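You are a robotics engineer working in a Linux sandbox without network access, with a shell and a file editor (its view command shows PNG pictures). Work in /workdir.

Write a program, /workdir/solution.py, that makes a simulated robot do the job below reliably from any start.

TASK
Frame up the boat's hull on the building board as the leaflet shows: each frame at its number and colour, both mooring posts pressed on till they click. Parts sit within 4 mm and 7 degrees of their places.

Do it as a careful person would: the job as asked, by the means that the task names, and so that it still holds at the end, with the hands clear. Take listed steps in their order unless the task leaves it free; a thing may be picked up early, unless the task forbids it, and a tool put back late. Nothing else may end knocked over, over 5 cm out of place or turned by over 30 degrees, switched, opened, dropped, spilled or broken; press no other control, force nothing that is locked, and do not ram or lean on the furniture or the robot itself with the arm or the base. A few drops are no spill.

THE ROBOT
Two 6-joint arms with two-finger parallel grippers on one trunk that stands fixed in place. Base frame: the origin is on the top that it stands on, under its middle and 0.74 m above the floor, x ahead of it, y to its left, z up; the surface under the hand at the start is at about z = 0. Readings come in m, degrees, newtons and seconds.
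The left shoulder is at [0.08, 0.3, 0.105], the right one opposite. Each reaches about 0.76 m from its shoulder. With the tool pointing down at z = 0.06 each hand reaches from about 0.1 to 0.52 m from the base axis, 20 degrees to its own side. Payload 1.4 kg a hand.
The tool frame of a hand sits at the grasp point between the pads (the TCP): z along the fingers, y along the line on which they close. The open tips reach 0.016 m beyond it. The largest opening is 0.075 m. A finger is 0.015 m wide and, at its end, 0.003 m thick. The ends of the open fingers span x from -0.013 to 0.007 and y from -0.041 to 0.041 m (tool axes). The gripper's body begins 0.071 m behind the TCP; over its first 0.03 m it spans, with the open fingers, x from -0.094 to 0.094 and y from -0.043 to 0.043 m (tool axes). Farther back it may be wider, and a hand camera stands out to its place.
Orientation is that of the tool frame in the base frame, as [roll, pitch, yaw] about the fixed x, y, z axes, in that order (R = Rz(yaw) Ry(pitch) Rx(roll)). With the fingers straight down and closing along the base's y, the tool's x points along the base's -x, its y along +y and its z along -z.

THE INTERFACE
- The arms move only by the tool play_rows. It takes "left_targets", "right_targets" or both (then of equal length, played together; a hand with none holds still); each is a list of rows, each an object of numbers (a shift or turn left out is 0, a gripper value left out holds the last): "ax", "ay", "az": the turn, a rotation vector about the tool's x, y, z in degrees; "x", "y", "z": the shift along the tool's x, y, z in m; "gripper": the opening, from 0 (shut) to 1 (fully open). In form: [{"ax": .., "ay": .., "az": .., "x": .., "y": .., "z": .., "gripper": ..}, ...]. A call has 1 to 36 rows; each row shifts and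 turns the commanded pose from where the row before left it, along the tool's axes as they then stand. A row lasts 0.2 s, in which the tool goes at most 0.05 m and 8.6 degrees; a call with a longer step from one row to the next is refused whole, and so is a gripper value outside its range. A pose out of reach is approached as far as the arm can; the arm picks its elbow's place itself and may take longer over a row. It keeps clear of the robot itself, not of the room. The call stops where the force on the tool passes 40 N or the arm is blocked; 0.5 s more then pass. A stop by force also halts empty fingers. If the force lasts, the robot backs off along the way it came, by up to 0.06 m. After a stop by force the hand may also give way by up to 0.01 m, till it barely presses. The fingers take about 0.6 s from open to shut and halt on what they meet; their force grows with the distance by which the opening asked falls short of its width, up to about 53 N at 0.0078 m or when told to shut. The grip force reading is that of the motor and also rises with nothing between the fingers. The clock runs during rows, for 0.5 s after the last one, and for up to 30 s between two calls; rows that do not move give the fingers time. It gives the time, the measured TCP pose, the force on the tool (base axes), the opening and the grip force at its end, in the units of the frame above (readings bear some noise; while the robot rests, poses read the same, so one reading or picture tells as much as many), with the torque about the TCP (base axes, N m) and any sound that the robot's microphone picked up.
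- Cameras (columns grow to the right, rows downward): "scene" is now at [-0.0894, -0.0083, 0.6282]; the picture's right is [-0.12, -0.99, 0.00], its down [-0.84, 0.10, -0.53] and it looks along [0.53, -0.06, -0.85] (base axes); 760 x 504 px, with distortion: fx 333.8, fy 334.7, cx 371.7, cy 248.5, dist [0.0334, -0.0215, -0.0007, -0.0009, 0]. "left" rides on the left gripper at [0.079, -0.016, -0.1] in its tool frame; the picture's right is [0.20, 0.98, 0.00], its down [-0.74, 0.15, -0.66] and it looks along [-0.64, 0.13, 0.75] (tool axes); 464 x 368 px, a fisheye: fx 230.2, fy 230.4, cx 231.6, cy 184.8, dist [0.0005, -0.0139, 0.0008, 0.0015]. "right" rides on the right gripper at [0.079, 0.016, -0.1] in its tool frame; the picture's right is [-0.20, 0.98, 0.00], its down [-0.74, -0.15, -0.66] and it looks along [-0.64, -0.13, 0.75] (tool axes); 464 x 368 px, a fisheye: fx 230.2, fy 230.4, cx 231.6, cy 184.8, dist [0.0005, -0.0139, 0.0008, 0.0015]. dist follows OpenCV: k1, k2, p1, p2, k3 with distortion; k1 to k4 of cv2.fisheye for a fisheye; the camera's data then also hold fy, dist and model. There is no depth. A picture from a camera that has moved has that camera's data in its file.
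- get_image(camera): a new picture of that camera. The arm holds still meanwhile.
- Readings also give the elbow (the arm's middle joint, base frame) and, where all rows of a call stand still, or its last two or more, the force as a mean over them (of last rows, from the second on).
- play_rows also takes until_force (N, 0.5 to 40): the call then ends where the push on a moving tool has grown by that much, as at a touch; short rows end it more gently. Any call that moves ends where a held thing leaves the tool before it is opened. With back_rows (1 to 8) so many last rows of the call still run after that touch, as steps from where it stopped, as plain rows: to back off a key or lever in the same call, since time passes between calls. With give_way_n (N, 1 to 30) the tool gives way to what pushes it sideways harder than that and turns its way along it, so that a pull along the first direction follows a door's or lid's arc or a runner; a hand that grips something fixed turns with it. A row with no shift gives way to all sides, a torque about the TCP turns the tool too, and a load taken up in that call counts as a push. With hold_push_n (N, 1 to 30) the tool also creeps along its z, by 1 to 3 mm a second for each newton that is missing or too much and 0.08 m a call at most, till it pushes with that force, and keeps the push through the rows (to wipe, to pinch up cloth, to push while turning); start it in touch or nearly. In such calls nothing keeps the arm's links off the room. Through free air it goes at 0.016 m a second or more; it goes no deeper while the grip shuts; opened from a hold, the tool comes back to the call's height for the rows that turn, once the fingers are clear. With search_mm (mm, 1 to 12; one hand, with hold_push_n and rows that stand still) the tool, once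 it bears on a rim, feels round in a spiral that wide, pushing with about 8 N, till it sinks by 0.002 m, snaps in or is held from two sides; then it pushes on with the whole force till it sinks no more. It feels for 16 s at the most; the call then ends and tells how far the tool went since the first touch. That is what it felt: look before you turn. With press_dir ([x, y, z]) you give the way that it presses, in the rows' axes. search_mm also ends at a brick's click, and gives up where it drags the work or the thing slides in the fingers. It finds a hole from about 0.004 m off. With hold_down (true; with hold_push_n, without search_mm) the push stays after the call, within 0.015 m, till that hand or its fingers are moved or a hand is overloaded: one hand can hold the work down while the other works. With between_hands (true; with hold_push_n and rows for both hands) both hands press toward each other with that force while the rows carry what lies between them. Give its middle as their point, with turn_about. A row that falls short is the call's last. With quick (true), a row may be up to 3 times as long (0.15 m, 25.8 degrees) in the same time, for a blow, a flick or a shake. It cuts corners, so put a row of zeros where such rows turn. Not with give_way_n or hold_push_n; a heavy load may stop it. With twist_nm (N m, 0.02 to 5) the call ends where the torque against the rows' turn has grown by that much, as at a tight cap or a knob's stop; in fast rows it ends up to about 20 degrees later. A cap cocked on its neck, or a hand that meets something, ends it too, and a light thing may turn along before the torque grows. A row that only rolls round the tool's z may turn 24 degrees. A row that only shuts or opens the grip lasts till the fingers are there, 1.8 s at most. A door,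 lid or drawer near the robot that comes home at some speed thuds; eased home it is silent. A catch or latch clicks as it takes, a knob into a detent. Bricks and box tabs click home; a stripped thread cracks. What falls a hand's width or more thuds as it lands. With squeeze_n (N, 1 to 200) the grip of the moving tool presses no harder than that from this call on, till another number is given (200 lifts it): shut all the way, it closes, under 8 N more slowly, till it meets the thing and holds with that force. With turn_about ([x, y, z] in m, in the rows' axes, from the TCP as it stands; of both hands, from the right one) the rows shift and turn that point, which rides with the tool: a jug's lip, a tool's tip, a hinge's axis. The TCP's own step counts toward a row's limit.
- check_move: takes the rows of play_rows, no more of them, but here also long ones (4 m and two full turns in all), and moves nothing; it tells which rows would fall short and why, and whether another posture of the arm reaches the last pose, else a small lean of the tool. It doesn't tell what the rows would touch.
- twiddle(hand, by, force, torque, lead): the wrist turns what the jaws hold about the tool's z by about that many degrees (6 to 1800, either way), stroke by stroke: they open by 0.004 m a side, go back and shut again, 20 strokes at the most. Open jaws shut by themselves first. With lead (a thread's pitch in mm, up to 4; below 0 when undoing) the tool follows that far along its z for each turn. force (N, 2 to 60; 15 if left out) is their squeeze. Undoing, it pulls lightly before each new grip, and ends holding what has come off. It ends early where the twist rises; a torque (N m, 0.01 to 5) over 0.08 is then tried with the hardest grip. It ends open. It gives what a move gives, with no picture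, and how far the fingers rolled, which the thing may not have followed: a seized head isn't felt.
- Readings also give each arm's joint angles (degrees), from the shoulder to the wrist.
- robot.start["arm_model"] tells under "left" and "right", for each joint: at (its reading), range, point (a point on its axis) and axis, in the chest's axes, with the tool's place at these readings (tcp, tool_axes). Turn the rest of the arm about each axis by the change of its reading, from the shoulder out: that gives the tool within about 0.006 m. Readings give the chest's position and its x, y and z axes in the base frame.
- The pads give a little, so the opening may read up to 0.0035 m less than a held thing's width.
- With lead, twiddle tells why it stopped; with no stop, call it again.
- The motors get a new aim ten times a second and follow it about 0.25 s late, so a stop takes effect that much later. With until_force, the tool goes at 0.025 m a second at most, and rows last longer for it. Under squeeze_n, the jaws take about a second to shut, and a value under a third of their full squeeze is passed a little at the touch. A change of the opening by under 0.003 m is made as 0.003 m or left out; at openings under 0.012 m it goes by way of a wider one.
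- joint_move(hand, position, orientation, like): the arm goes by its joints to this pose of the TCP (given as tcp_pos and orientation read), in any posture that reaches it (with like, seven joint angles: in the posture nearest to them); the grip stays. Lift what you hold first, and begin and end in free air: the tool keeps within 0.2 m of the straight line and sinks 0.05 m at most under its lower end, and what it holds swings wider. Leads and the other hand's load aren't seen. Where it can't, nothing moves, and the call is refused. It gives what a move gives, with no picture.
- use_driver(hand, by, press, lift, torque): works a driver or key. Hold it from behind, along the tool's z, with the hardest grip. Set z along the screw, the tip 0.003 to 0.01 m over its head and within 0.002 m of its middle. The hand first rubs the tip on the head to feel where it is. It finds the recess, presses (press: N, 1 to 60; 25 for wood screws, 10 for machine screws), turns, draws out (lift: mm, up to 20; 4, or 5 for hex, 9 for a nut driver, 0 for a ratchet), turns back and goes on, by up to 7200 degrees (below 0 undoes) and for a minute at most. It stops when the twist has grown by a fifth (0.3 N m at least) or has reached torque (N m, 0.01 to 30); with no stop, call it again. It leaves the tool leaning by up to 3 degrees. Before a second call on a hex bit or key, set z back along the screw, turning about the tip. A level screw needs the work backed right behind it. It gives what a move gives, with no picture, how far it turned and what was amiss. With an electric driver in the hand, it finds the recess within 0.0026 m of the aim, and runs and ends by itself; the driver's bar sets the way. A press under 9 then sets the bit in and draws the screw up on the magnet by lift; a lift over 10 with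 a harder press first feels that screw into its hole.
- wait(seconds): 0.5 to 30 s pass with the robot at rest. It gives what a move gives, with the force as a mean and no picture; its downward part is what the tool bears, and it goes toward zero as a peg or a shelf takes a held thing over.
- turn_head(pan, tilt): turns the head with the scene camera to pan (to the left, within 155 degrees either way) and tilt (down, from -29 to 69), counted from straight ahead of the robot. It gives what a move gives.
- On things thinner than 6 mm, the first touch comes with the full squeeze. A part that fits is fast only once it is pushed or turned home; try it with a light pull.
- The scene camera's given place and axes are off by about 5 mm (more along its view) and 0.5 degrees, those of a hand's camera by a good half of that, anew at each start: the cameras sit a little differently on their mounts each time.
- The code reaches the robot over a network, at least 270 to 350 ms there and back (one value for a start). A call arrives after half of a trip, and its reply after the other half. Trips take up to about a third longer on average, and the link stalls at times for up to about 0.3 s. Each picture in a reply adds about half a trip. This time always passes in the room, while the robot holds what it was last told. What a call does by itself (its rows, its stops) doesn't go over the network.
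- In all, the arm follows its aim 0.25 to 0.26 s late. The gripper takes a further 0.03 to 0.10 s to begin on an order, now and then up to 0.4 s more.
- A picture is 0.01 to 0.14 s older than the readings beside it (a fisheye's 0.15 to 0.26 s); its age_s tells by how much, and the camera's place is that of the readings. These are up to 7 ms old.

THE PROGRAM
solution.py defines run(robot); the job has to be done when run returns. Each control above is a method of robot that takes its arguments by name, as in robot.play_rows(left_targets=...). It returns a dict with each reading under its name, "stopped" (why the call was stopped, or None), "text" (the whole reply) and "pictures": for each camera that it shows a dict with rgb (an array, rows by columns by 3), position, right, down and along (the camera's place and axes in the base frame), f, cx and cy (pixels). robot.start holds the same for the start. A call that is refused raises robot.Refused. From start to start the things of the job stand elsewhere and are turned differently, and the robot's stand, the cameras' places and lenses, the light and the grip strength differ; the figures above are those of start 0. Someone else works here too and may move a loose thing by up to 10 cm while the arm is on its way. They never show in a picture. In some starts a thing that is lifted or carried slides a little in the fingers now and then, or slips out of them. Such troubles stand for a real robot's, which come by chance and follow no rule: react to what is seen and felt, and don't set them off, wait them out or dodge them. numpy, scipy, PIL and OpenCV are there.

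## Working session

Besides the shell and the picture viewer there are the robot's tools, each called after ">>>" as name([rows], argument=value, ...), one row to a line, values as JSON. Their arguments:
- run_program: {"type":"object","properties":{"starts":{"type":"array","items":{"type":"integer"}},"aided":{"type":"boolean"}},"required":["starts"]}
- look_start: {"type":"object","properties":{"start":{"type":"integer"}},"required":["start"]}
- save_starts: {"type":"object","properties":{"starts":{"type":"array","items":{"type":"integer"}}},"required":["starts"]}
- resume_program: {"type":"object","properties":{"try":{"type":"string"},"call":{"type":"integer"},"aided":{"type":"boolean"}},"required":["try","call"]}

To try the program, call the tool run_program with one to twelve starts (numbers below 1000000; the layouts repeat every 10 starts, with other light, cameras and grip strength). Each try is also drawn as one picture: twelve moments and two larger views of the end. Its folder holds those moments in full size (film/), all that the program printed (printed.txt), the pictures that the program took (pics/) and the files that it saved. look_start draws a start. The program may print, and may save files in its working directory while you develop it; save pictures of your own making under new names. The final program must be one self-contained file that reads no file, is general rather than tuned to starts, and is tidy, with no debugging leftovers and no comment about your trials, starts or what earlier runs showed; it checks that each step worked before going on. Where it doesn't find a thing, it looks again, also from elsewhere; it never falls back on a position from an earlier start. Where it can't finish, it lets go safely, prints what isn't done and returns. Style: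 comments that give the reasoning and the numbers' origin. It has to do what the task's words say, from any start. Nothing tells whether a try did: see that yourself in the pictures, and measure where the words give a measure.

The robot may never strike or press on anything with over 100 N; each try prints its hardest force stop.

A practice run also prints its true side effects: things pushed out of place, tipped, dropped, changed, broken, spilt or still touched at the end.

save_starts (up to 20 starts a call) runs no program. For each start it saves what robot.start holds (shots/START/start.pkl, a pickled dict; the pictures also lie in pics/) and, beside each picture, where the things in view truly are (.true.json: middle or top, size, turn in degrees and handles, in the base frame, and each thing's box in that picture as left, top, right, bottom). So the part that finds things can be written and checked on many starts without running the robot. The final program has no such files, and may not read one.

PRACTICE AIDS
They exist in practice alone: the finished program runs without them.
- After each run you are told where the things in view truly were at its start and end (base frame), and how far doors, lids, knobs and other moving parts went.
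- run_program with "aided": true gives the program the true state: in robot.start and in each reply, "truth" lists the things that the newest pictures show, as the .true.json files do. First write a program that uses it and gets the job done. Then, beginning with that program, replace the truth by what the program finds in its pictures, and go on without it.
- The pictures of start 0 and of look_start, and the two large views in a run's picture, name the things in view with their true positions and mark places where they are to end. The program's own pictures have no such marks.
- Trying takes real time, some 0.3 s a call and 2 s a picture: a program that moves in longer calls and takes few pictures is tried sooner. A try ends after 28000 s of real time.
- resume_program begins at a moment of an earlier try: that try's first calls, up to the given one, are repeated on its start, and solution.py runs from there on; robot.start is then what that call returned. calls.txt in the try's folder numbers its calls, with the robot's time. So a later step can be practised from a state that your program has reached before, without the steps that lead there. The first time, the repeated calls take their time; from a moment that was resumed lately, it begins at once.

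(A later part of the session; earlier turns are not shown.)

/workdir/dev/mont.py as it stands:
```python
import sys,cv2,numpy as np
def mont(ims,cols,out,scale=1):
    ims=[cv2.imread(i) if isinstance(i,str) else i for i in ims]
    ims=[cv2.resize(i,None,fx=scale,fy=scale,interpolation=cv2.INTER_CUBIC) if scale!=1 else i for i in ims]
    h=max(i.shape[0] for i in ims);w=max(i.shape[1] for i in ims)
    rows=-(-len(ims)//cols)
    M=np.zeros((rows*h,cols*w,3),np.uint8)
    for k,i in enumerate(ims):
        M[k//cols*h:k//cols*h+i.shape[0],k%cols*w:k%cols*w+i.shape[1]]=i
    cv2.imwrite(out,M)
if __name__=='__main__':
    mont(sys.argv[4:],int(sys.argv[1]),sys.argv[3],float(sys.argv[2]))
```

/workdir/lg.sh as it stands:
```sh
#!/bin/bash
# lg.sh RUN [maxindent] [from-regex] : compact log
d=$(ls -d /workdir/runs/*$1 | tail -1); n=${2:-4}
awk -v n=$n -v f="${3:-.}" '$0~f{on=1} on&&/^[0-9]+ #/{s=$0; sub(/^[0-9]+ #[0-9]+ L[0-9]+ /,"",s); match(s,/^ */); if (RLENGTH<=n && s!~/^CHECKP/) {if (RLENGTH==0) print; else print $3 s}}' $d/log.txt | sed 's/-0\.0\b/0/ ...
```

>>> run_program(starts=[51,52,54,55,56,58,59,57], aided=true)

```text
start 51: the program ran to its end; ended at 1340 s after 721 calls; force stops 0; side effects: none; picture: runs/031_start51/film.png
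truly, at the start (base frame, m): plywood keel middle [0.351, 0.214, 0.049], turned -77.0 degrees; hull frame middle [0.219, -0.191, 0.04], turned -84.0 degrees; hull frame middle [0.265, -0.186, 0.04], turned -84.0 degrees; hull frame middle [0.311, -0.181, 0.04], turned -84.0 degrees; hull frame middle [0.356, -0.177, 0.04], turned -84.0 degrees; hull frame middle [0.298, -0.351, 0.04], turned -75.0 degrees; hull frame middle [0.343, -0.339, 0.04], turned -75.0 degrees; hull frame middle [0.387, -0.327, 0.04], turned -75.0 degrees; hull frame middle [0.432, -0.315, 0.04], turned -75.0 degrees; motor bed middle [0.233, -0.48, 0.016], turned -94.0 degrees; servo bed middle [0.397, -0.485, 0.016], turned -124.0 degrees; ballast saddle middle [0.47, -0.463, 0.012], turned -94.0 degrees; deck stringer middle [0.273, 0.199, 0.023], turned -77.0 degrees; deck stringer middle [0.313, 0.203, 0.023], turned -77.0 degrees; pointed foredeck middle [0.547, -0.333, 0.008], turned -106.0 degrees; rounded afterdeck middle [0.606, 0.319, 0.008], turned -115.0 degrees
truly, at the end (base frame, m): plywood keel middle [0.489, -0.008, 0.059], turned -90.0 degrees; hull frame middle [0.489, -0.02, 0.054], turned -180.0 degrees; hull frame middle [0.489, 0.14, 0.054], turned 0.0 degrees; hull frame middle [0.489, -0.1, 0.054], turned -180.0 degrees; hull frame middle [0.489, 0.02, 0.054], turned -180.0 degrees; hull frame middle [0.489, 0.1, 0.054], turned 0.0 degrees; hull frame middle [0.489, -0.14, 0.054], turned 1.0 degrees; hull frame middle [0.489, 0.06, 0.054], turned 0.0 degrees; hull frame middle [0.489, -0.06, 0.054], turned 0.0 degrees; motor bed middle [0.489, 0.0, 0.062], turned 90.0 degrees; servo bed middle [0.489, 0.042, 0.061], turned -90.0 degrees; ballast saddle middle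 [0.489, -0.041, 0.058], turned 90.0 degrees; deck stringer middle [0.513, -0.001, 0.079], turned -90.0 degrees; deck stringer middle [0.465, -0.001, 0.079], turned -90.0 degrees; pointed foredeck middle [0.489, -0.153, 0.092], turned -91.0 degrees; rounded afterdeck middle [0.489, 0.145, 0.092], turned -89.0 degrees
Trouble: the keel slipped out of the fingers.
NOT DONE []

start 52: the program ran to its end; ended at 1601 s after 795 calls; force stops 0; side effects: none; picture: runs/031_start52/film.png
truly, at the start (base frame, m): plywood keel middle [0.356, 0.266, 0.049], turned -100.0 degrees; hull frame middle [0.239, -0.227, 0.04], turned -76.0 degrees; hull frame middle [0.284, -0.217, 0.04], turned -76.0 degrees; hull frame middle [0.328, -0.206, 0.04], turned -76.0 degrees; hull frame middle [0.373, -0.195, 0.04], turned -76.0 degrees; hull frame middle [0.258, -0.358, 0.04], turned -84.0 degrees; hull frame middle [0.304, -0.353, 0.04], turned -84.0 degrees; hull frame middle [0.35, -0.348, 0.04], turned -84.0 degrees; hull frame middle [0.396, -0.343, 0.04], turned -84.0 degrees; motor bed middle [0.27, -0.457, 0.016], turned -94.0 degrees; servo bed middle [0.375, -0.444, 0.016], turned -54.0 degrees; ballast saddle middle [0.449, -0.504, 0.012], turned -119.0 degrees; deck stringer middle [0.279, 0.283, 0.023], turned -100.0 degrees; deck stringer middle [0.318, 0.27, 0.023], turned -100.0 degrees; pointed foredeck middle [0.582, -0.337, 0.008], turned -85.0 degrees; rounded afterdeck middle [0.518, 0.318, 0.008], turned -54.0 degrees
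truly, at the end (base frame, m): plywood keel middle [0.489, -0.008, 0.059], turned -90.0 degrees; hull frame middle [0.489, -0.02, 0.054], turned 0.0 degrees; hull frame middle [0.489, 0.14, 0.054], turned 0.0 degrees; hull frame middle [0.489, -0.099, 0.054], turned -180.0 degrees; hull frame middle [0.489, 0.02, 0.054], turned 180.0 degrees; hull frame middle [0.489, 0.101, 0.054], turned 0.0 degrees; hull frame middle [0.489, -0.14, 0.054], turned 1.0 degrees; hull frame middle [0.489, 0.06, 0.054], turned 0.0 degrees; hull frame middle [0.489, -0.06, 0.054], turned 0.0 degrees; motor bed middle [0.489, 0.0, 0.062], turned 90.0 degrees; servo bed middle [0.489, 0.041, 0.061], turned 90.0 degrees; ballast saddle middle [0.489, -0.039, 0.058], turned -90.0 degrees; deck stringer middle [0.513, 0.0, 0.079], turned -90.0 degrees; deck stringer middle [0.465, -0.001, 0.079], turned -90.0 degrees; pointed foredeck middle [0.489, -0.153, 0.092], turned -91.0 degrees; rounded afterdeck middle [0.489, 0.145, 0.092], turned -90.0 degrees
NOT DONE []

start 54: the program ran to its end; ended at 1273 s after 670 calls; force stops 0; side effects: none; picture: runs/031_start54/film.png
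truly, at the start (base frame, m): plywood keel middle [0.274, 0.208, 0.049], turned -90.0 degrees; hull frame middle [0.182, -0.176, 0.04], turned -96.0 degrees; hull frame middle [0.228, -0.181, 0.04], turned -96.0 degrees; hull frame middle [0.274, -0.186, 0.04], turned -96.0 degrees; hull frame middle [0.32, -0.191, 0.04], turned -96.0 degrees; hull frame middle [0.278, -0.333, 0.04], turned -87.0 degrees; hull frame middle [0.324, -0.331, 0.04], turned -87.0 degrees; hull frame middle [0.369, -0.329, 0.04], turned -87.0 degrees; hull frame middle [0.415, -0.326, 0.04], turned -87.0 degrees; motor bed middle [0.3, -0.508, 0.016], turned -77.0 degrees; servo bed middle [0.356, -0.45, 0.016], turned -111.0 degrees; ballast saddle middle [0.515, -0.454, 0.012], turned -84.0 degrees; deck stringer middle [0.195, 0.211, 0.023], turned -90.0 degrees; deck stringer middle [0.235, 0.205, 0.023], turned -90.0 degrees; pointed foredeck middle [0.614, -0.318, 0.008], turned -91.0 degrees; rounded afterdeck middle [0.493, 0.331, 0.008], turned -125.0 degrees
truly, at the end (base frame, m): plywood keel middle [0.489, -0.008, 0.059], turned -90.0 degrees; hull frame middle [0.489, -0.02, 0.054], turned 0.0 degrees; hull frame middle [0.489, 0.14, 0.054], turned 0.0 degrees; hull frame middle [0.489, -0.1, 0.054], turned -179.0 degrees; hull frame middle [0.489, 0.02, 0.054], turned 0.0 degrees; hull frame middle [0.489, 0.1, 0.054], turned 0.0 degrees; hull frame middle [0.489, -0.14, 0.054], turned -1.0 degrees; hull frame middle [0.489, 0.06, 0.054], turned 0.0 degrees; hull frame middle [0.489, -0.06, 0.054], turned 0.0 degrees; motor bed middle [0.489, 0.001, 0.062], turned 90.0 degrees; servo bed middle [0.489, 0.041, 0.061], turned 90.0 degrees; ballast saddle middle [0.489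, -0.04, 0.058], turned 90.0 degrees; deck stringer middle [0.513, -0.001, 0.079], turned -90.0 degrees; deck stringer middle [0.465, 0.0, 0.079], turned -90.0 degrees; pointed foredeck middle [0.489, -0.153, 0.092], turned -91.0 degrees; rounded afterdeck middle [0.489, 0.145, 0.092], turned -90.0 degrees
NOT DONE []

start 55: the program ran to its end; ended at 1206 s after 625 calls; force stops 0; side effects: none; picture: runs/031_start55/film.png
truly, at the start (base frame, m): plywood keel middle [0.275, 0.215, 0.049], turned -72.0 degrees; hull frame middle [0.173, -0.203, 0.04], turned -83.0 degrees; hull frame middle [0.219, -0.197, 0.04], turned -83.0 degrees; hull frame middle [0.264, -0.191, 0.04], turned -83.0 degrees; hull frame middle [0.31, -0.186, 0.04], turned -83.0 degrees; hull frame middle [0.287, -0.351, 0.04], turned -90.0 degrees; hull frame middle [0.333, -0.351, 0.04], turned -90.0 degrees; hull frame middle [0.379, -0.351, 0.04], turned -90.0 degrees; hull frame middle [0.425, -0.351, 0.04], turned -90.0 degrees; motor bed middle [0.304, -0.443, 0.016], turned -64.0 degrees; servo bed middle [0.428, -0.478, 0.016], turned -88.0 degrees; ballast saddle middle [0.53, -0.437, 0.012], turned -76.0 degrees; deck stringer middle [0.199, 0.193, 0.023], turned -72.0 degrees; deck stringer middle [0.239, 0.2, 0.023], turned -72.0 degrees; pointed foredeck middle [0.613, -0.337, 0.008], turned -82.0 degrees; rounded afterdeck middle [0.586, 0.319, 0.008], turned -99.0 degrees
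truly, at the end (base frame, m): plywood keel middle [0.489, -0.008, 0.059], turned -90.0 degrees; hull frame middle [0.489, -0.02, 0.054], turned -180.0 degrees; hull frame middle [0.489, 0.141, 0.054], turned 0.0 degrees; hull frame middle [0.489, -0.1, 0.054], turned -179.0 degrees; hull frame middle [0.489, 0.02, 0.054], turned -180.0 degrees; hull frame middle [0.489, 0.101, 0.054], turned 0.0 degrees; hull frame middle [0.489, -0.14, 0.054], turned -1.0 degrees; hull frame middle [0.489, 0.06, 0.054], turned 0.0 degrees; hull frame middle [0.489, -0.06, 0.054], turned 0.0 degrees; motor bed middle [0.489, 0.001, 0.062], turned 90.0 degrees; servo bed middle [0.489, 0.042, 0.061], turned 90.0 degrees; ballast saddle middle [0.489, -0.039, 0.058], turned 90.0 degrees; deck stringer middle [0.513, -0.001, 0.079], turned -90.0 degrees; deck stringer middle [0.465, 0.0, 0.079], turned -90.0 degrees; pointed foredeck middle [0.489, -0.153, 0.092], turned -90.0 degrees; rounded afterdeck middle [0.489, 0.145, 0.092], turned -90.0 degrees
NOT DONE []

start 56: the program ran to its end; ended at 1239 s after 614 calls; force stops 0; side effects: none; picture: runs/031_start56/film.png
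truly, at the start (base frame, m): plywood keel middle [0.187, 0.049, 0.049], turned -106.0 degrees; hull frame middle [0.169, -0.256, 0.04], turned -84.0 degrees; hull frame middle [0.215, -0.251, 0.04], turned -84.0 degrees; hull frame middle [0.261, -0.246, 0.04], turned -84.0 degrees; hull frame middle [0.307, -0.242, 0.04], turned -84.0 degrees; hull frame middle [0.193, -0.386, 0.04], turned -97.0 degrees; hull frame middle [0.239, -0.391, 0.04], turned -97.0 degrees; hull frame middle [0.285, -0.397, 0.04], turned -97.0 degrees; hull frame middle [0.33, -0.402, 0.04], turned -97.0 degrees; motor bed middle [0.28, -0.564, 0.016], turned -111.0 degrees; servo bed middle [0.303, -0.506, 0.016], turned -77.0 degrees; ballast saddle middle [0.431, -0.466, 0.012], turned -107.0 degrees; deck stringer middle [0.112, 0.074, 0.023], turned -106.0 degrees; deck stringer middle [0.149, 0.058, 0.023], turned -106.0 degrees; pointed foredeck middle [0.452, -0.361, 0.008], turned -82.0 degrees; rounded afterdeck middle [0.365, 0.261, 0.008], turned -93.0 degrees
truly, at the end (base frame, m): plywood keel middle [0.439, -0.058, 0.059], turned -90.0 degrees; hull frame middle [0.439, -0.07, 0.054], turned 0.0 degrees; hull frame middle [0.439, 0.09, 0.054], turned 0.0 degrees; hull frame middle [0.439, -0.15, 0.054], turned 180.0 degrees; hull frame middle [0.439, -0.03, 0.054], turned -180.0 degrees; hull frame middle [0.439, 0.05, 0.054], turned -1.0 degrees; hull frame middle [0.439, -0.19, 0.054], turned 1.0 degrees; hull frame middle [0.439, 0.01, 0.054], turned 0.0 degrees; hull frame middle [0.439, -0.11, 0.054], turned 0.0 degrees; motor bed middle [0.439, -0.05, 0.062], turned 90.0 degrees; servo bed middle [0.439, -0.011, 0.061], turned 90.0 degrees; ballast saddle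 middle [0.439, -0.091, 0.058], turned -90.0 degrees; deck stringer middle [0.415, -0.051, 0.079], turned -90.0 degrees; deck stringer middle [0.463, -0.049, 0.079], turned -90.0 degrees; pointed foredeck middle [0.439, -0.204, 0.092], turned -91.0 degrees; rounded afterdeck middle [0.44, 0.095, 0.092], turned -89.0 degrees
Trouble: the motor bed is not where it was seen.
NOT DONE []

start 58: the program ran to its end; ended at 1382 s after 730 calls; force stops 0; side effects: none; picture: runs/031_start58/film.png
truly, at the start (base frame, m): plywood keel middle [0.297, 0.38, 0.049], turned -81.0 degrees; hull frame middle [0.135, 0.046, 0.04], turned -77.0 degrees; hull frame middle [0.18, 0.056, 0.04], turned -77.0 degrees; hull frame middle [0.224, 0.066, 0.04], turned -77.0 degrees; hull frame middle [0.269, 0.076, 0.04], turned -77.0 degrees; hull frame middle [0.217, -0.182, 0.04], turned -83.0 degrees; hull frame middle [0.263, -0.177, 0.04], turned -83.0 degrees; hull frame middle [0.309, -0.171, 0.04], turned -83.0 degrees; hull frame middle [0.354, -0.166, 0.04], turned -83.0 degrees; motor bed middle [0.212, -0.296, 0.016], turned -102.0 degrees; servo bed middle [0.344, -0.289, 0.016], turned -96.0 degrees; ballast saddle middle [0.426, -0.304, 0.012], turned -62.0 degrees; deck stringer middle [0.219, 0.371, 0.023], turned -81.0 degrees; deck stringer middle [0.259, 0.371, 0.023], turned -81.0 degrees; pointed foredeck middle [0.561, -0.172, 0.008], turned -70.0 degrees; rounded afterdeck middle [0.427, 0.464, 0.008], turned -101.0 degrees
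truly, at the end (base frame, m): plywood keel middle [0.439, 0.141, 0.059], turned -90.0 degrees; hull frame middle [0.439, 0.13, 0.054], turned 0.0 degrees; hull frame middle [0.439, 0.29, 0.054], turned 0.0 degrees; hull frame middle [0.439, 0.05, 0.054], turned 0.0 degrees; hull frame middle [0.439, 0.17, 0.054], turned 0.0 degrees; hull frame middle [0.439, 0.25, 0.054], turned 0.0 degrees; hull frame middle [0.439, 0.01, 0.054], turned 177.0 degrees; hull frame middle [0.439, 0.21, 0.054], turned 0.0 degrees; hull frame middle [0.439, 0.09, 0.054], turned 0.0 degrees; motor bed middle [0.439, 0.151, 0.062], turned 90.0 degrees; servo bed middle [0.439, 0.19, 0.061], turned 90.0 degrees; ballast saddle middle [0.439, 0.109, 0.058], turned -90.0 degrees; deck stringer middle [0.463, 0.148, 0.079], turned -90.0 degrees; deck stringer middle [0.415, 0.15, 0.079], turned -90.0 degrees; pointed foredeck middle [0.439, -0.004, 0.092], turned -91.0 degrees; rounded afterdeck middle [0.439, 0.295, 0.092], turned -90.0 degrees
NOT DONE []

start 59: the program ran to its end; ended at 1279 s after 671 calls; force stops 0; side effects: none; picture: runs/031_start59/film.png
truly, at the start (base frame, m): plywood keel middle [0.257, 0.219, 0.049], turned -78.0 degrees; hull frame middle [0.152, -0.141, 0.04], turned -103.0 degrees; hull frame middle [0.197, -0.152, 0.04], turned -103.0 degrees; hull frame middle [0.241, -0.162, 0.04], turned -103.0 degrees; hull frame middle [0.286, -0.173, 0.04], turned -103.0 degrees; hull frame middle [0.187, -0.345, 0.04], turned -87.0 degrees; hull frame middle [0.233, -0.343, 0.04], turned -87.0 degrees; hull frame middle [0.278, -0.341, 0.04], turned -87.0 degrees; hull frame middle [0.324, -0.339, 0.04], turned -87.0 degrees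; motor bed middle [0.34, -0.478, 0.016], turned -60.0 degrees; servo bed middle [0.417, -0.413, 0.016], turned -112.0 degrees; ballast saddle middle [0.458, -0.479, 0.012], turned -94.0 degrees; deck stringer middle [0.179, 0.206, 0.023], turned -78.0 degrees; deck stringer middle [0.22, 0.208, 0.023], turned -78.0 degrees; pointed foredeck middle [0.506, -0.311, 0.008], turned -80.0 degrees; rounded afterdeck middle [0.528, 0.299, 0.008], turned -119.0 degrees
truly, at the end (base frame, m): plywood keel middle [0.489, -0.009, 0.059], turned -90.0 degrees; hull frame middle [0.489, -0.02, 0.054], turned 0.0 degrees; hull frame middle [0.489, 0.14, 0.054], turned 0.0 degrees; hull frame middle [0.489, -0.1, 0.054], turned -180.0 degrees; hull frame middle [0.489, 0.02, 0.054], turned 0.0 degrees; hull frame middle [0.489, 0.1, 0.054], turned 0.0 degrees; hull frame middle [0.489, -0.14, 0.054], turned -2.0 degrees; hull frame middle [0.489, 0.06, 0.054], turned 0.0 degrees; hull frame middle [0.489, -0.06, 0.054], turned 0.0 degrees; motor bed middle [0.489, -0.001, 0.062], turned 90.0 degrees; servo bed middle [0.489, 0.041, 0.061], turned -90.0 degrees; ballast saddle middle [0.489, -0.04, 0.058], turned 90.0 degrees; deck stringer middle [0.513, -0.002, 0.079], turned -90.0 degrees; deck stringer middle [0.465, -0.001, 0.079], turned -90.0 degrees; pointed foredeck middle [0.489, -0.153, 0.092], turned -91.0 degrees; rounded afterdeck middle [0.489, 0.145, 0.092], turned -90.0 degrees
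Trouble: the servo bed is not where it was seen.
NOT DONE []

start 57: the program ran to its end; ended at 1291 s after 678 calls; force stops 0; side effects: none; picture: runs/031_start57/film.png
truly, at the start (base frame, m): plywood keel middle [0.289, 0.205, 0.049], turned -100.0 degrees; hull frame middle [0.166, -0.201, 0.04], turned -120.0 degrees; hull frame middle [0.206, -0.224, 0.04], turned -120.0 degrees; hull frame middle [0.246, -0.246, 0.04], turned -120.0 degrees; hull frame middle [0.286, -0.269, 0.04], turned -120.0 degrees; hull frame middle [0.158, -0.41, 0.04], turned -87.0 degrees; hull frame middle [0.204, -0.408, 0.04], turned -87.0 degrees; hull frame middle [0.25, -0.406, 0.04], turned -87.0 degrees; hull frame middle [0.296, -0.404, 0.04], turned -87.0 degrees; motor bed middle [0.146, -0.493, 0.016], turned -82.0 degrees; servo bed middle [0.305, -0.516, 0.016], turned -118.0 degrees; ballast saddle middle [0.44, -0.47, 0.012], turned -101.0 degrees; deck stringer middle [0.212, 0.222, 0.023], turned -100.0 degrees; deck stringer middle [0.25, 0.209, 0.023], turned -100.0 degrees; pointed foredeck middle [0.413, -0.365, 0.008], turned -85.0 degrees; rounded afterdeck middle [0.463, 0.271, 0.008], turned -55.0 degrees
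truly, at the end (base frame, m): plywood keel middle [0.439, -0.059, 0.059], turned -90.0 degrees; hull frame middle [0.439, -0.07, 0.054], turned 0.0 degrees; hull frame middle [0.439, 0.09, 0.054], turned 0.0 degrees; hull frame middle [0.439, -0.15, 0.054], turned -179.0 degrees; hull frame middle [0.439, -0.031, 0.054], turned -180.0 degrees; hull frame middle [0.439, 0.05, 0.054], turned 0.0 degrees; hull frame middle [0.439, -0.191, 0.054], turned 0.0 degrees; hull frame middle [0.439, 0.009, 0.054], turned 0.0 degrees; hull frame middle [0.439, -0.111, 0.054], turned 0.0 degrees; motor bed middle [0.439, -0.05, 0.062], turned 90.0 degrees; servo bed middle [0.439, -0.01, 0.061], turned -90.0 degrees; ballast saddle middle [0.439, -0.091, 0.058], turned 90.0 degrees; deck stringer middle [0.463, -0.052, 0.079], turned -90.0 degrees; deck stringer middle [0.415, -0.052, 0.079], turned -90.0 degrees; pointed foredeck middle [0.439, -0.204, 0.092], turned -90.0 degrees; rounded afterdeck middle [0.439, 0.094, 0.092], turned -90.0 degrees
NOT DONE []
```

```bash
cd /workdir; for s in 51 52 54 55 56 57 58 59; do echo "== $s: stuck $(grep -c STUCK runs/031_start$s/log.txt) snaps $(grep -c 'heard: snap' runs/031_start$s/log.txt) slid $(grep -c SLID runs/031_start$s/log.txt) cpu $(grep CHECKP runs/031_start$s/log.txt | tail -1 | awk '{print $NF}')"; grep -h -E "MISHAP|HUNT|SLID|follow|survey" runs/031_start$s/log.txt | cut -c1-150; awk '/PLAN/{p=$5" "$6} /STUCK/{c[p]++} END{for(k in c) printf "%s:%d; ",k,c[k]; print ""}' runs/031_start$s/log.txt;  grep TEXT runs/031_start$s/log.txt | sed 's/.*TEXT//' | sed 's/[0-9.]\+/N/g' | sort | uniq -c | cut -c1-170; done
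```

```text
== 51: stuck 0 snaps 2 slid 0 cpu 98.93
15 #5 L0 survey [0.66 0.72 0.66 0.61] [5 0 2 7 4 3 6 1] [493.0 7.2 0.0 0.0 -0.0 -89.7]
92 #33 L16 MISHAP the keel slipped out of the fingers
107 #44 L24 HUNT keel 4 0.85 [433.1 209.7 21.8] 84.59

      2  ['heard: snap']
      1  ['heard: thud', 'stopped in row N (left hand): the held thing left the tool; the commanded pose is now the measured one']
== 52: stuck 24 snaps 2 slid 1 cpu 125.51
15 #5 L0 survey [0.74 0.82 0.65 0.62] [5 0 2 7 4 3 6 1] [485.7 1.0 0.0 0.0 -0.0 -89.6]
598 #315 L136 SLID 0.45 80 (0.89,88) [4.4 0.1 4.0 0.0 2.1 -0.1]
1071 #573 L246 HUNT second post 4 0.35 [512.3 608.8 7.8] 73.07
1093 #581 L251 HUNT second post 4 0.88 [442.6 462.2 10.5] 0.39
second post:21; first post:3; 
      2  ['heard: snap']
== 54: stuck 3 snaps 2 slid 1 cpu 78.65
16 #5 L0 survey [0.82 0.85 0.73 0.66] [5 0 2 7 4 3 6 1] [484.1 5.6 -0.0 -0.0 0.0 -90.4]
685 #360 L153 SLID 0.69 35 (0.89,35) [0.37 -0.03 -0.66 0.02 -0.18 0.01]
foredeck right:1; afterdeck left:1; servo bed:1; 
      2  ['heard: snap']
== 55: stuck 2 snaps 2 slid 1 cpu 75.61
16 #5 L0 survey [0.79 0.80 0.67 0.63] [5 0 2 7 4 3 6 1] [484.3 1.5 -0.0 -0.0 0.0 -89.6]
92 #36 L20 SLID 0.82 194 (0.95,194) [-2.1 -0.4 2.8 -0.1 0.4 0.2]
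second post:1; keel right:1; 
      2  ['heard: snap']
== 56: stuck 4 snaps 2 slid 0 cpu 90.22
16 #5 L0 survey [0.78 0.88 0.68 0.69] [5 3 1 7 4 0 6 2] [434.8 -45.9 -0.0 -0.0 0.0 -90.4]
706 #364 L138 MISHAP the motor bed is not where it was seen
742 #382 L146 HUNT motor bed 4 0.99 [261.7 -560.8 16.2] 0.53
afterdeck left:1; keel right:3; 
      2  ['heard: snap']
== 57: stuck 9 snaps 2 slid 0 cpu 81.83
15 #5 L0 survey [0.73 0.84 0.71 0.64] [6 0 2 4 7 3 5 1] [442.4 -49.6 0.0 0.0 -0.0 -90.0]
foredeck right:9; 
      2  ['heard: snap']
== 58: stuck 7 snaps 2 slid 0 cpu 82.76
15 #5 L0 survey [0.79 0.73 0.71 0.63] [5 0 2 7 4 3 6 1] [439.0 149.7 -0.0 -0.0 -0.0 -89.8]
foredeck right:2; motor bed:1; keel left:4; 
      2  ['heard: snap']
== 59: stuck 1 snaps 2 slid 0 cpu 79.01
16 #5 L0 survey [0.78 0.76 0.68 0.64] [6 0 2 4 7 3 5 1] [488.1 1.4 -0.0 0.0 -0.0 -89.8]
637 #329 L142 MISHAP the servo bed is not where it was seen
foredeck right:1; 
      2  ['heard: snap']
```

View /workdir/runs/031_start52/film.png

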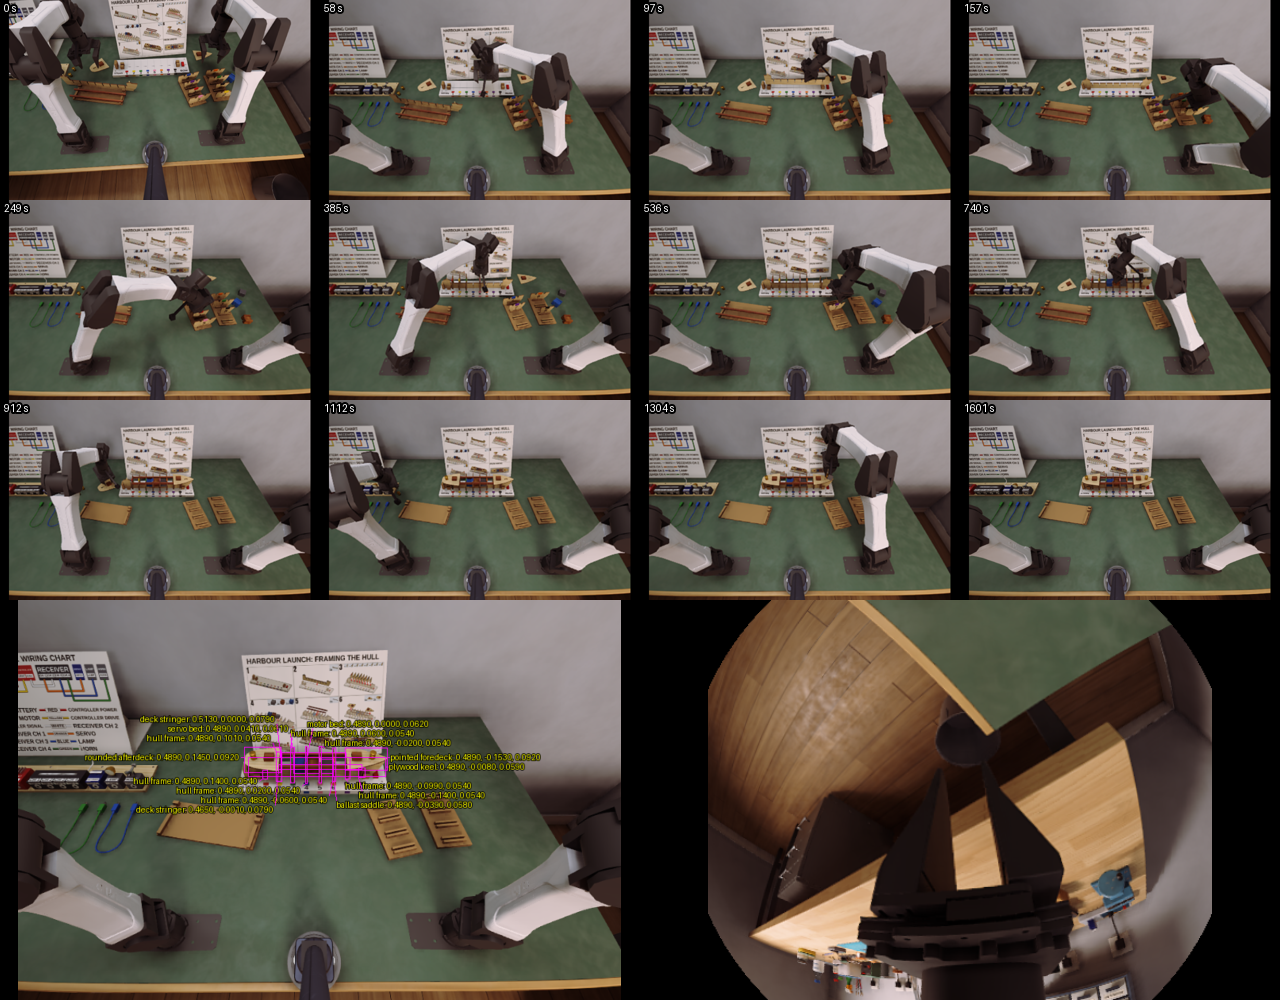

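```bash
cd /workdir && W=130 ./lg.sh 031_start51 1 | sed -n '/PLAN keel/,/PLAN frame/p' | head -24; echo; W=120 ./lg.sh 031_start52 2 'PLAN afterdeck|PLAN foredeck' | sed -n '/found second/,$p' | cut -c1-110 | head -120
```

```text
66 #23 L14 PLAN keel left home 45 [1.6 0 25.2] 2.54
88 #31 L16 closed 5.20 off [-0.64 -0.21 -0.13 0.12 0.11 0.31]
92 #33 L16 MISHAP the keel slipped out of the fingers
107 #44 L24 HUNT keel 4 0.85 [433.1 209.7 21.8] 84.59
107 #44 L24 PLAN keel left air 90 [-38.6 -4.0 20.0] 19.75
136 #52 L27 closed 39.10 off [0.1 -1.5 -1.5 0.2 0.1 0.2]
143 #55 L27 PLAN keel right home 30 [38.6 0 24.7] 1.48
160 #64 L30 closed 5.50 off [1.7 -1.6 0.2 0 0.1 0]
212 #94 L41 RESULT keel [0.09 -0.05 0.20 -0.01 -0.15 0.00]
212 #95 L41 PLAN frame 2 right stop 35 [0 7.6 46.9] 12.15

1052 #562 L242 found second post 0.52 [444.3 462.2 -0.3]
1071 #573 L246 HUNT second post 4 0.35 [512.3 608.8 7.8] 73.07
1093 #581 L251 HUNT second post 4 0.88 [442.6 462.2 10.5] 0.39
1093 #582 L251 PLAN second post left stop 40 [-0.6 0 14.1] 18.66
L253 over [0.5 0.9 -5.5]
L254 over [-0.52 0.64 -0.61]
1122 #590 L254 closed 15.10 off [1.4 -0.5 -1.5 0.1 0.2 0.2]
1135 #597 L255 RESULT second post [-0.38 0.13 0.00 0.00 -0.00 0.00]
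1135 #598 L255 PLAN second post right home 10 [1.1 0 12.1] 3.06
L257 over [2.2 -3.5 1.5]
L258 over [0 -1.5 0]
1162 #608 L258 closed 14.90 off [1.6 0.4 -0.7 0 0.5 0.1]
L262 hover [2.6 -0.9 -0.4 -0.4 0.8 0]
L264 peck [0.19 0.86 0.55 -0.49 1.00 -0.00] [0.45 0.86 0.55]
L266 peck [-0.3 0.7 0.5 -0.5 1.1 0] [-0.04 0.69 0.48]
L268 peck [-0.54 0.57 -0.00 -0.41 0.99 -0.00] [-0.21 0.57 0.00]
L270 peck [-0.39 0.60 -0.12 -0.40 0.84 -0.00] [-0.13 0.60 -0.11]
L270 upright [4.8 0.5 8.9 -0.1 -0.8 0] [-5.1, -0.8, 0]
L271 seen [4.5 0.4 9.8 -0.2 -0.1 0]
L273 lifted [-1.1 -1.4 13.8 -0.7 -4.0 0]
L273 STUCK [-1.1 -1.4 13.8 -0.7 -4.0 0]
L274 peck [0 -0.4 1.0 -0.7 1.0 0] [0.2 -0.4 1.0]
L274 upright [6.4 0.7 8.5 -0.1 -1.5 0] [-3.4, -0.6, 0]
L275 seen [7.6 2.2 10.0 0.1 -1.6 0]
L277 lifted [0 0.6 14.7 -0.4 -3.9 0]
L277 STUCK [0 0.6 14.7 -0.4 -3.9 0]
L278 peck [-0.5 0.4 -0.5 -0.4 1.2 0] [-0.21 0.37 -0.50]
L278 upright [6.0 1.1 8.7 0 -1.1 0] [-3.1, -0.6, 0.4]
L279 seen [7.8 2.3 9.9 0.1 -1.1 0]
L280 lifted [-0.7 -0.1 13.6 -0.6 -4.1 0]
L280 STUCK [-0.7 -0.1 13.6 -0.6 -4.1 0]
L280 upright [5.4 1.0 9.2 -0.2 -1.3 0] [-4.7, -0.9, -0.4]
L281 seen [7.4 2.6 9.8 0 -0.6 0]
L282 lifted [-0.3 -0.1 13.9 -0.6 -4.6 0]
L282 STUCK [-0.3 -0.1 13.9 -0.6 -4.6 0]
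L283 peck [0.39 0.16 -0.05 -0.59 0.54 -0.00] [0.75 0.16 -0.05]
L283 upright [4.0 0.6 8.8 -0.5 -1.2 0] [-4.4, -0.3, 0]
L285 seen [4.2 1.8 9.6 -0.3 -0.4 0]
L287 lifted [-2.4 0.1 13.9 -0.4 -4.1 0]
L287 STUCK [-2.4 0.1 13.9 -0.4 -4.1 0]
L289 peck [-0.22 -0.15 0.87 -0.66 0.79 -0.00] [0.15 -0.15 0.87]
L289 upright [5.3 1.4 8.7 -0.5 -1.3 0] [-3.5, -1.2, -0.5]
L290 seen [5.8 2.9 9.7 -0.3 -0.2 0]
L292 lifted [-0.3 1.1 13.7 -0.8 -4.3 0]
L292 STUCK [-0.3 1.1 13.7 -0.8 -4.3 0]
L294 peck [-1.0 1.6 -0.3 -0.5 1.0 0] [-0.7 1.6 -0.3]
L295 peck [-0.40 0.31 0.66 -0.73 0.83 -0.00] [-0.05 0.31 0.67]
L295 upright [5.2 0 8.8 -0.3 -1.2 0] [-3.8, -0.7, -0.2]
L297 seen [6.3 0.3 9.9 -0.2 -0.1 0]
L299 lifted [-1.0 -1.6 13.9 -0.6 -4.2 0]
L299 STUCK [-1.0 -1.6 13.9 -0.6 -4.2 0]
L299 upright [4.8 -0.1 8.9 -0.5 -1.5 0] [-3.2, -1.2, -0.5]
L300 seen [6.2 0.8 10.0 -0.5 -0.2 0]
L302 lifted [-0.9 -1.1 14.8 -0.6 -4.6 0]
L302 STUCK [-0.9 -1.1 14.8 -0.6 -4.6 0]
L304 peck [-0.80 -0.27 -0.10 -0.60 0.97 -0.00] [-0.39 -0.27 -0.09]
L304 upright [3.6 0.8 8.5 -0.2 -1.2 0] [-4.2, 0.2, 1.0]
L305 seen [5.5 1.6 9.6 -0.3 -0.4 0]
L307 lifted [-2.8 -0.1 12.7 -0.8 -3.6 0]
L307 STUCK [-2.8 -0.1 12.7 -0.8 -3.6 0]
L309 peck [-0.52 0.18 0.31 -0.82 0.85 -0.00] [-0.16 0.18 0.32]
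L309 upright [4.3 1.8 8.5 -0.5 -1.3 0] [-3.9, -0.8, -1.4]
L310 seen [5.0 3.6 9.7 -0.3 -0.7 0]
L312 lifted [-1.2 1.9 13.8 -0.7 -4.0 0]
L312 STUCK [-1.2 1.9 13.8 -0.7 -4.0 0]
L315 hover [2.6 2.2 2.8 0 0.6 0]
L317 hover [0.4 1.0 0.7 0.1 0 0]
L319 peck [-0.56 0.17 0.27 -0.07 0.07 -0.00] [-0.53 0.17 0.27]
L319 upright [4.8 0.9 8.8 -0.1 -1.6 0] [-4.6, -1.5, -0.7]
L321 seen [5.8 1.7 9.9 -0.2 -1.2 0]
L323 lifted [0.9 0.2 13.5 0 -4.4 0]
L323 STUCK [0.9 0.2 13.5 0 -4.4 0]
L324 peck [0.21 0.55 -0.16 -0.03 -0.09 -0.00] [0.15 0.55 -0.16]
L325 peck [-0.34 0.32 0.06 -0.15 -0.10 -0.00] [-0.34 0.32 0.06]
L325 upright [3.2 -0.7 8.7 -0.1 -2.1 0] [-3.9, 0.3, 0.3]
L327 seen [3.6 0.3 10.0 0 -1.1 0]
L329 lifted [-0.7 -1.8 12.9 -0.2 -4.9 0]
L329 STUCK [-0.7 -1.8 12.9 -0.2 -4.9 0]
L330 peck [0.2 -1.0 0.2 -0.4 0 0] [0.2 -1.0 0.2]
L332 peck [0.26 -0.42 0.70 -0.33 0.08 -0.00] [0.23 -0.42 0.69]
L332 upright [4.0 1.5 8.8 -0.1 -2.2 0] [-3.8, -1.4, -1.0]
L334 seen [4.6 2.6 10.2 0 -1.1 0]
L336 lifted [-3.5 0.8 14.4 -0.4 -4.7 0]
L336 STUCK [-3.5 0.8 14.4 -0.4 -4.7 0]
L338 peck [-0.2 2.4 0.9 -0.4 -0.2 0] [-0.1 2.4 0.9]
L339 peck [-0.39 0.37 -0.13 -0.37 0.22 -0.00] [-0.48 0.37 -0.13]
L339 upright [3.8 -1.0 8.7 0.1 -1.5 0] [-5.7, -1.1, 0.1]
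L341 seen [4.6 -1.4 10.1 0.1 -1.0 0]
L343 lifted [-1.2 -3.5 14.2 -0.1 -4.8 0]
L343 STUCK [-1.2 -3.5 14.2 -0.1 -4.8 0]
L345 peck [-0.23 -0.99 0.94 -0.31 0.12 -0.00] [-0.31 -0.99 0.94]
L346 peck [0.7 0.4 1.6 -0.1 -0.4 0] [0.6 0.4 1.6]
L346 upright [3.3 1.1 8.8 -0.1 -2.2 0] [-5.4, -1.4, 2.9]
L348 seen [2.7 1.8 10.1 -0.2 -1.5 0]
L349 lifted [0.2 0.7 11.9 -0.5 -4.6 0]
L349 STUCK [0.2 0.7 11.9 -0.5 -4.6 0]
L351 peck [0.18 0.62 -0.59 -0.48 0.44 -0.00] [0.02 0.62 -0.59]
L353 peck [1.1 0.9 1.4 -0.3 -0.4 0] [0.9 0.9 1.4]
L354 peck [-0.78 0.22 -0.90 -0.40 0.51 -0.00] [-0.83 0.22 -0.90]
L354 upright [3.5 0.5 8.5 -0.2 -1.4 0] [-5.0, -0.8, -0.7]
L355 seen [4.6 0.1 10.1 -0.2 -1.4 0]
L357 lifted [1.6 -1.3 13.0 -0.4 -4.8 0]
L357 STUCK [1.6 -1.3 13.0 -0.4 -4.8 0]
L358 peck [0.2 -1.2 0.2 -0.5 0.3 0] [0 -1.2 0.2]
L360 peck [0.8 0 2.7 -0.3 -0.2 0] [0.7 0 2.7]
L360 upright [2.9 1.2 9.4 -0.1 -2.1 0] [-4.6, -1.8, -0.4]
L361 seen [3.9 2.2 9.7 -0.2 -1.3 0]
L363 lifted [-2.6 0.8 12.8 -0.2 -4.3 0]
L363 STUCK [-2.6 0.8 12.8 -0.2 -4.3 0]
L365 peck [0.4 2.3 1.9 0.1 0 0] [0.4 2.3 1.9]
L366 peck [-0.88 0.31 -0.23 -0.16 0.44 -0.00] [-0.95 0.31 -0.23]
L366 upright [5.5 -0.5 8.6 0.1 -1.6 0] [-4.6, -0.3, 0.5]
L367 seen [6.9 -0.3 10.1 0.1 -1.4 0]
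L369 lifted [1.4 -3.2 13.3 -0.5 -4.5 0]
L369 STUCK [1.4 -3.2 13.3 -0.5 -4.5 0]
L371 peck [0.74 -0.51 -0.08 -0.41 0.12 -0.00] [0.56 -0.51 -0.08]
L373 peck [0.27 -0.31 -0.56 -0.41 0.12 -0.00] [0.08 -0.31 -0.56]
L373 upright [4.2 -1.8 8.4 -0.1 -1.6 0] [-4.3, -1.0, -0.5]
L374 seen [4.5 -0.7 10.0 -0.1 -0.9 0]
L376 lifted [-1.2 -2.3 13.7 -0.2 -4.5 0]
```

```bash
cd /workdir && W=120 ./lg.sh 031_start52 2 'PLAN afterdeck|PLAN foredeck' | sed -n '/found second/,$p' | cut -c1-110 | tail -n +121 | grep -v -E "STUCK|lifted" | head -60; cat dev/L.py dev/Z.py | head -50; for s in 51 54 55 56 57 58 59; do grep -A0 -E "^.* seen " runs/031_start$s/log.txt | tail -2 | cut -d' ' -f4- | tr '\n' ' '; echo; done
```

```text
L377 peck [0.44 -0.41 0.91 -0.27 0.53 -0.00] [0.32 -0.41 0.92]
L377 upright [3.2 -1.1 8.4 -0.5 -1.3 0] [-0.1, -0.1, 3.1]
L378 seen [3.2 0.2 10.0 -0.5 -1.3 0]
L381 hover [1.7 -3.9 5.3 0.1 0 0]
L382 hover [-1.3 -2.0 -1.4 -0.3 0.3 0]
L383 peck [0.3 0.6 2.8 -0.3 -0.2 0] [0.2 0.6 2.8]
L384 peck [-0.98 0.40 -0.49 -0.30 0.60 0.00] [-1.00 0.40 -0.49]
L385 peck [0.1 0.7 1.1 -0.2 0.1 0] [0.1 0.7 1.1]
L386 peck [-0.56 0.42 -0.99 -0.32 0.72 -0.00] [-0.59 0.42 -0.99]
L386 upright [5.8 3.9 9.0 0 -1.5 0] [-3.1, -1.3, 0.3]
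L387 seen [7.2 3.9 10.3 0 -1.3 0]
L390 peck [-0.37 -0.62 0.13 -0.57 0.51 -0.00] [-0.33 -0.62 0.13]
L392 peck [0.5 0 2.2 -0.5 -0.5 0] [0.5 0 2.2]
L392 upright [2.3 -0.4 7.0 -0.8 -1.4 0] [-3.3, -2.4, -2.0]
L393 seen [0.4 0.2 7.3 -0.9 -1.4 0]
L393 press 3 False [-4.1, -1.2, 5.6]
L393 TEXT ['heard: snap']
L393 press 6 True [-4.0, -1.2, 10.1]
L393 down [-1.3 -0.4 -0.3 -0.8 -1.0 0]
1594 #793 L394 RESULT second post [-0.10 0.35 -0.14 -0.24 -0.19 -0.00]
1601 #795 L394 END []
import sys,cv2,glob
sys.path.insert(0,'/workdir/dev')
from mont import mont
d=glob.glob('/workdir/runs/*'+sys.argv[1])[-1];cols=int(sys.argv[2])
ims=[cv2.imread(f'{d}/L/{k}.jpg')[:600] for k in sys.argv[3:]]
mont(ims,cols,'/workdir/tmp/a.png',min(1,1600/cols/928))
import sys,cv2,glob
sys.path.insert(0,'/workdir/dev')
from mont import mont
# Z.py RUN cols x0,y0,x1,y1 scale n...
d=glob.glob('/workdir/runs/*'+sys.argv[1])[-1];cols=int(sys.argv[2]);x0,y0,x1,y1=map(int,sys.argv[3].split(','));sc=float(sys.argv[4])
ims=[cv2.putText(cv2.resize(cv2.imread(f'{d}/L/{k}.jpg')[y0:y1,x0:x1],None,fx=sc,fy=sc,interpolation=cv2.INTER_CUBIC),k,(5,22),0,0.8,(0,255,255),2) for k in sys.argv[5:]]
mont(ims,cols,'/workdir/tmp/a.png',1)
--   seen [0.5 0.2 5.5 0.3 -3.3 -0.0] 
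--   seen [1.2 0.2 7.5 -1.0 -2.7 -0.0] 
--   seen [0.7 0.1 7.0 -0.7 -1.9 -0.0] 
--   seen [0.6 0.5 5.0 -0.9 -3.0 -0.0] 
--   seen [0.2 -0.0 5.1 -0.0 -2.7 -0.0] 
--   seen [0.9 0.1 7.4 -0.5 -1.7 -0.0] 
--   seen [-0.1 0.2 7.5 -0.2 -3.1 -0.0] 
```

```bash
cd /workdir && python3 dev/Z.py 031_start52 4 380,290,580,490 2 270 271 319 321 377 378 392 393 && cp tmp/a.png tmp/b.png && python3 dev/L.py 031_start52 2 319 321; grep -E " L(262|270|271|319|321|392|393) .*watch" runs/031_start52/log.txt | cut -c1-170
```

```text
1172 #613 L262       watch (0.90,20) (0.82,976) tool [0.88 -0.56 0.76 0.19 0.23 0.06] palm [0.2 -0.3 -1.0 0.2 1.2 0.0]
1186 #621 L270       watch (0.84,19) (0.83,985) tool [-0.19 0.47 -0.55 0.00 -0.08 -0.05] palm [0.3 -0.3 -1.2 0.1 1.5 0.0]
1193 #623 L271       watch (0.90,21) (0.81,972) tool [-0.48 0.01 -0.94 0.08 -0.17 0.03] palm [0.2 -0.3 -1.1 0.2 2.1 0.0]
1348 #685 L319       watch (0.89,19) (0.83,993) tool [-0.04 0.85 0.06 -0.13 -0.02 -0.11] palm [0.4 -0.3 -1.3 0.1 1.5 0.0]
1356 #687 L321       watch (0.88,16) (0.82,974) tool [-0.2 0.7 -1.4 0.0 -0.1 -0.1] palm [0.3 -0.4 -1.2 0.1 1.3 0.0]
1576 #783 L392       watch (0.83,18) (0.83,994) tool [-0.07 0.05 -0.22 -0.05 -0.02 -0.00] palm [0.4 -0.3 -1.4 0.0 1.5 0.0]
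1584 #785 L393       watch (1.00,20) (0.83,976) tool [-0.58 0.52 -0.86 0.06 -0.29 -0.11] palm [0.4 -0.4 -1.3 0.0 2.6 0.0]
```

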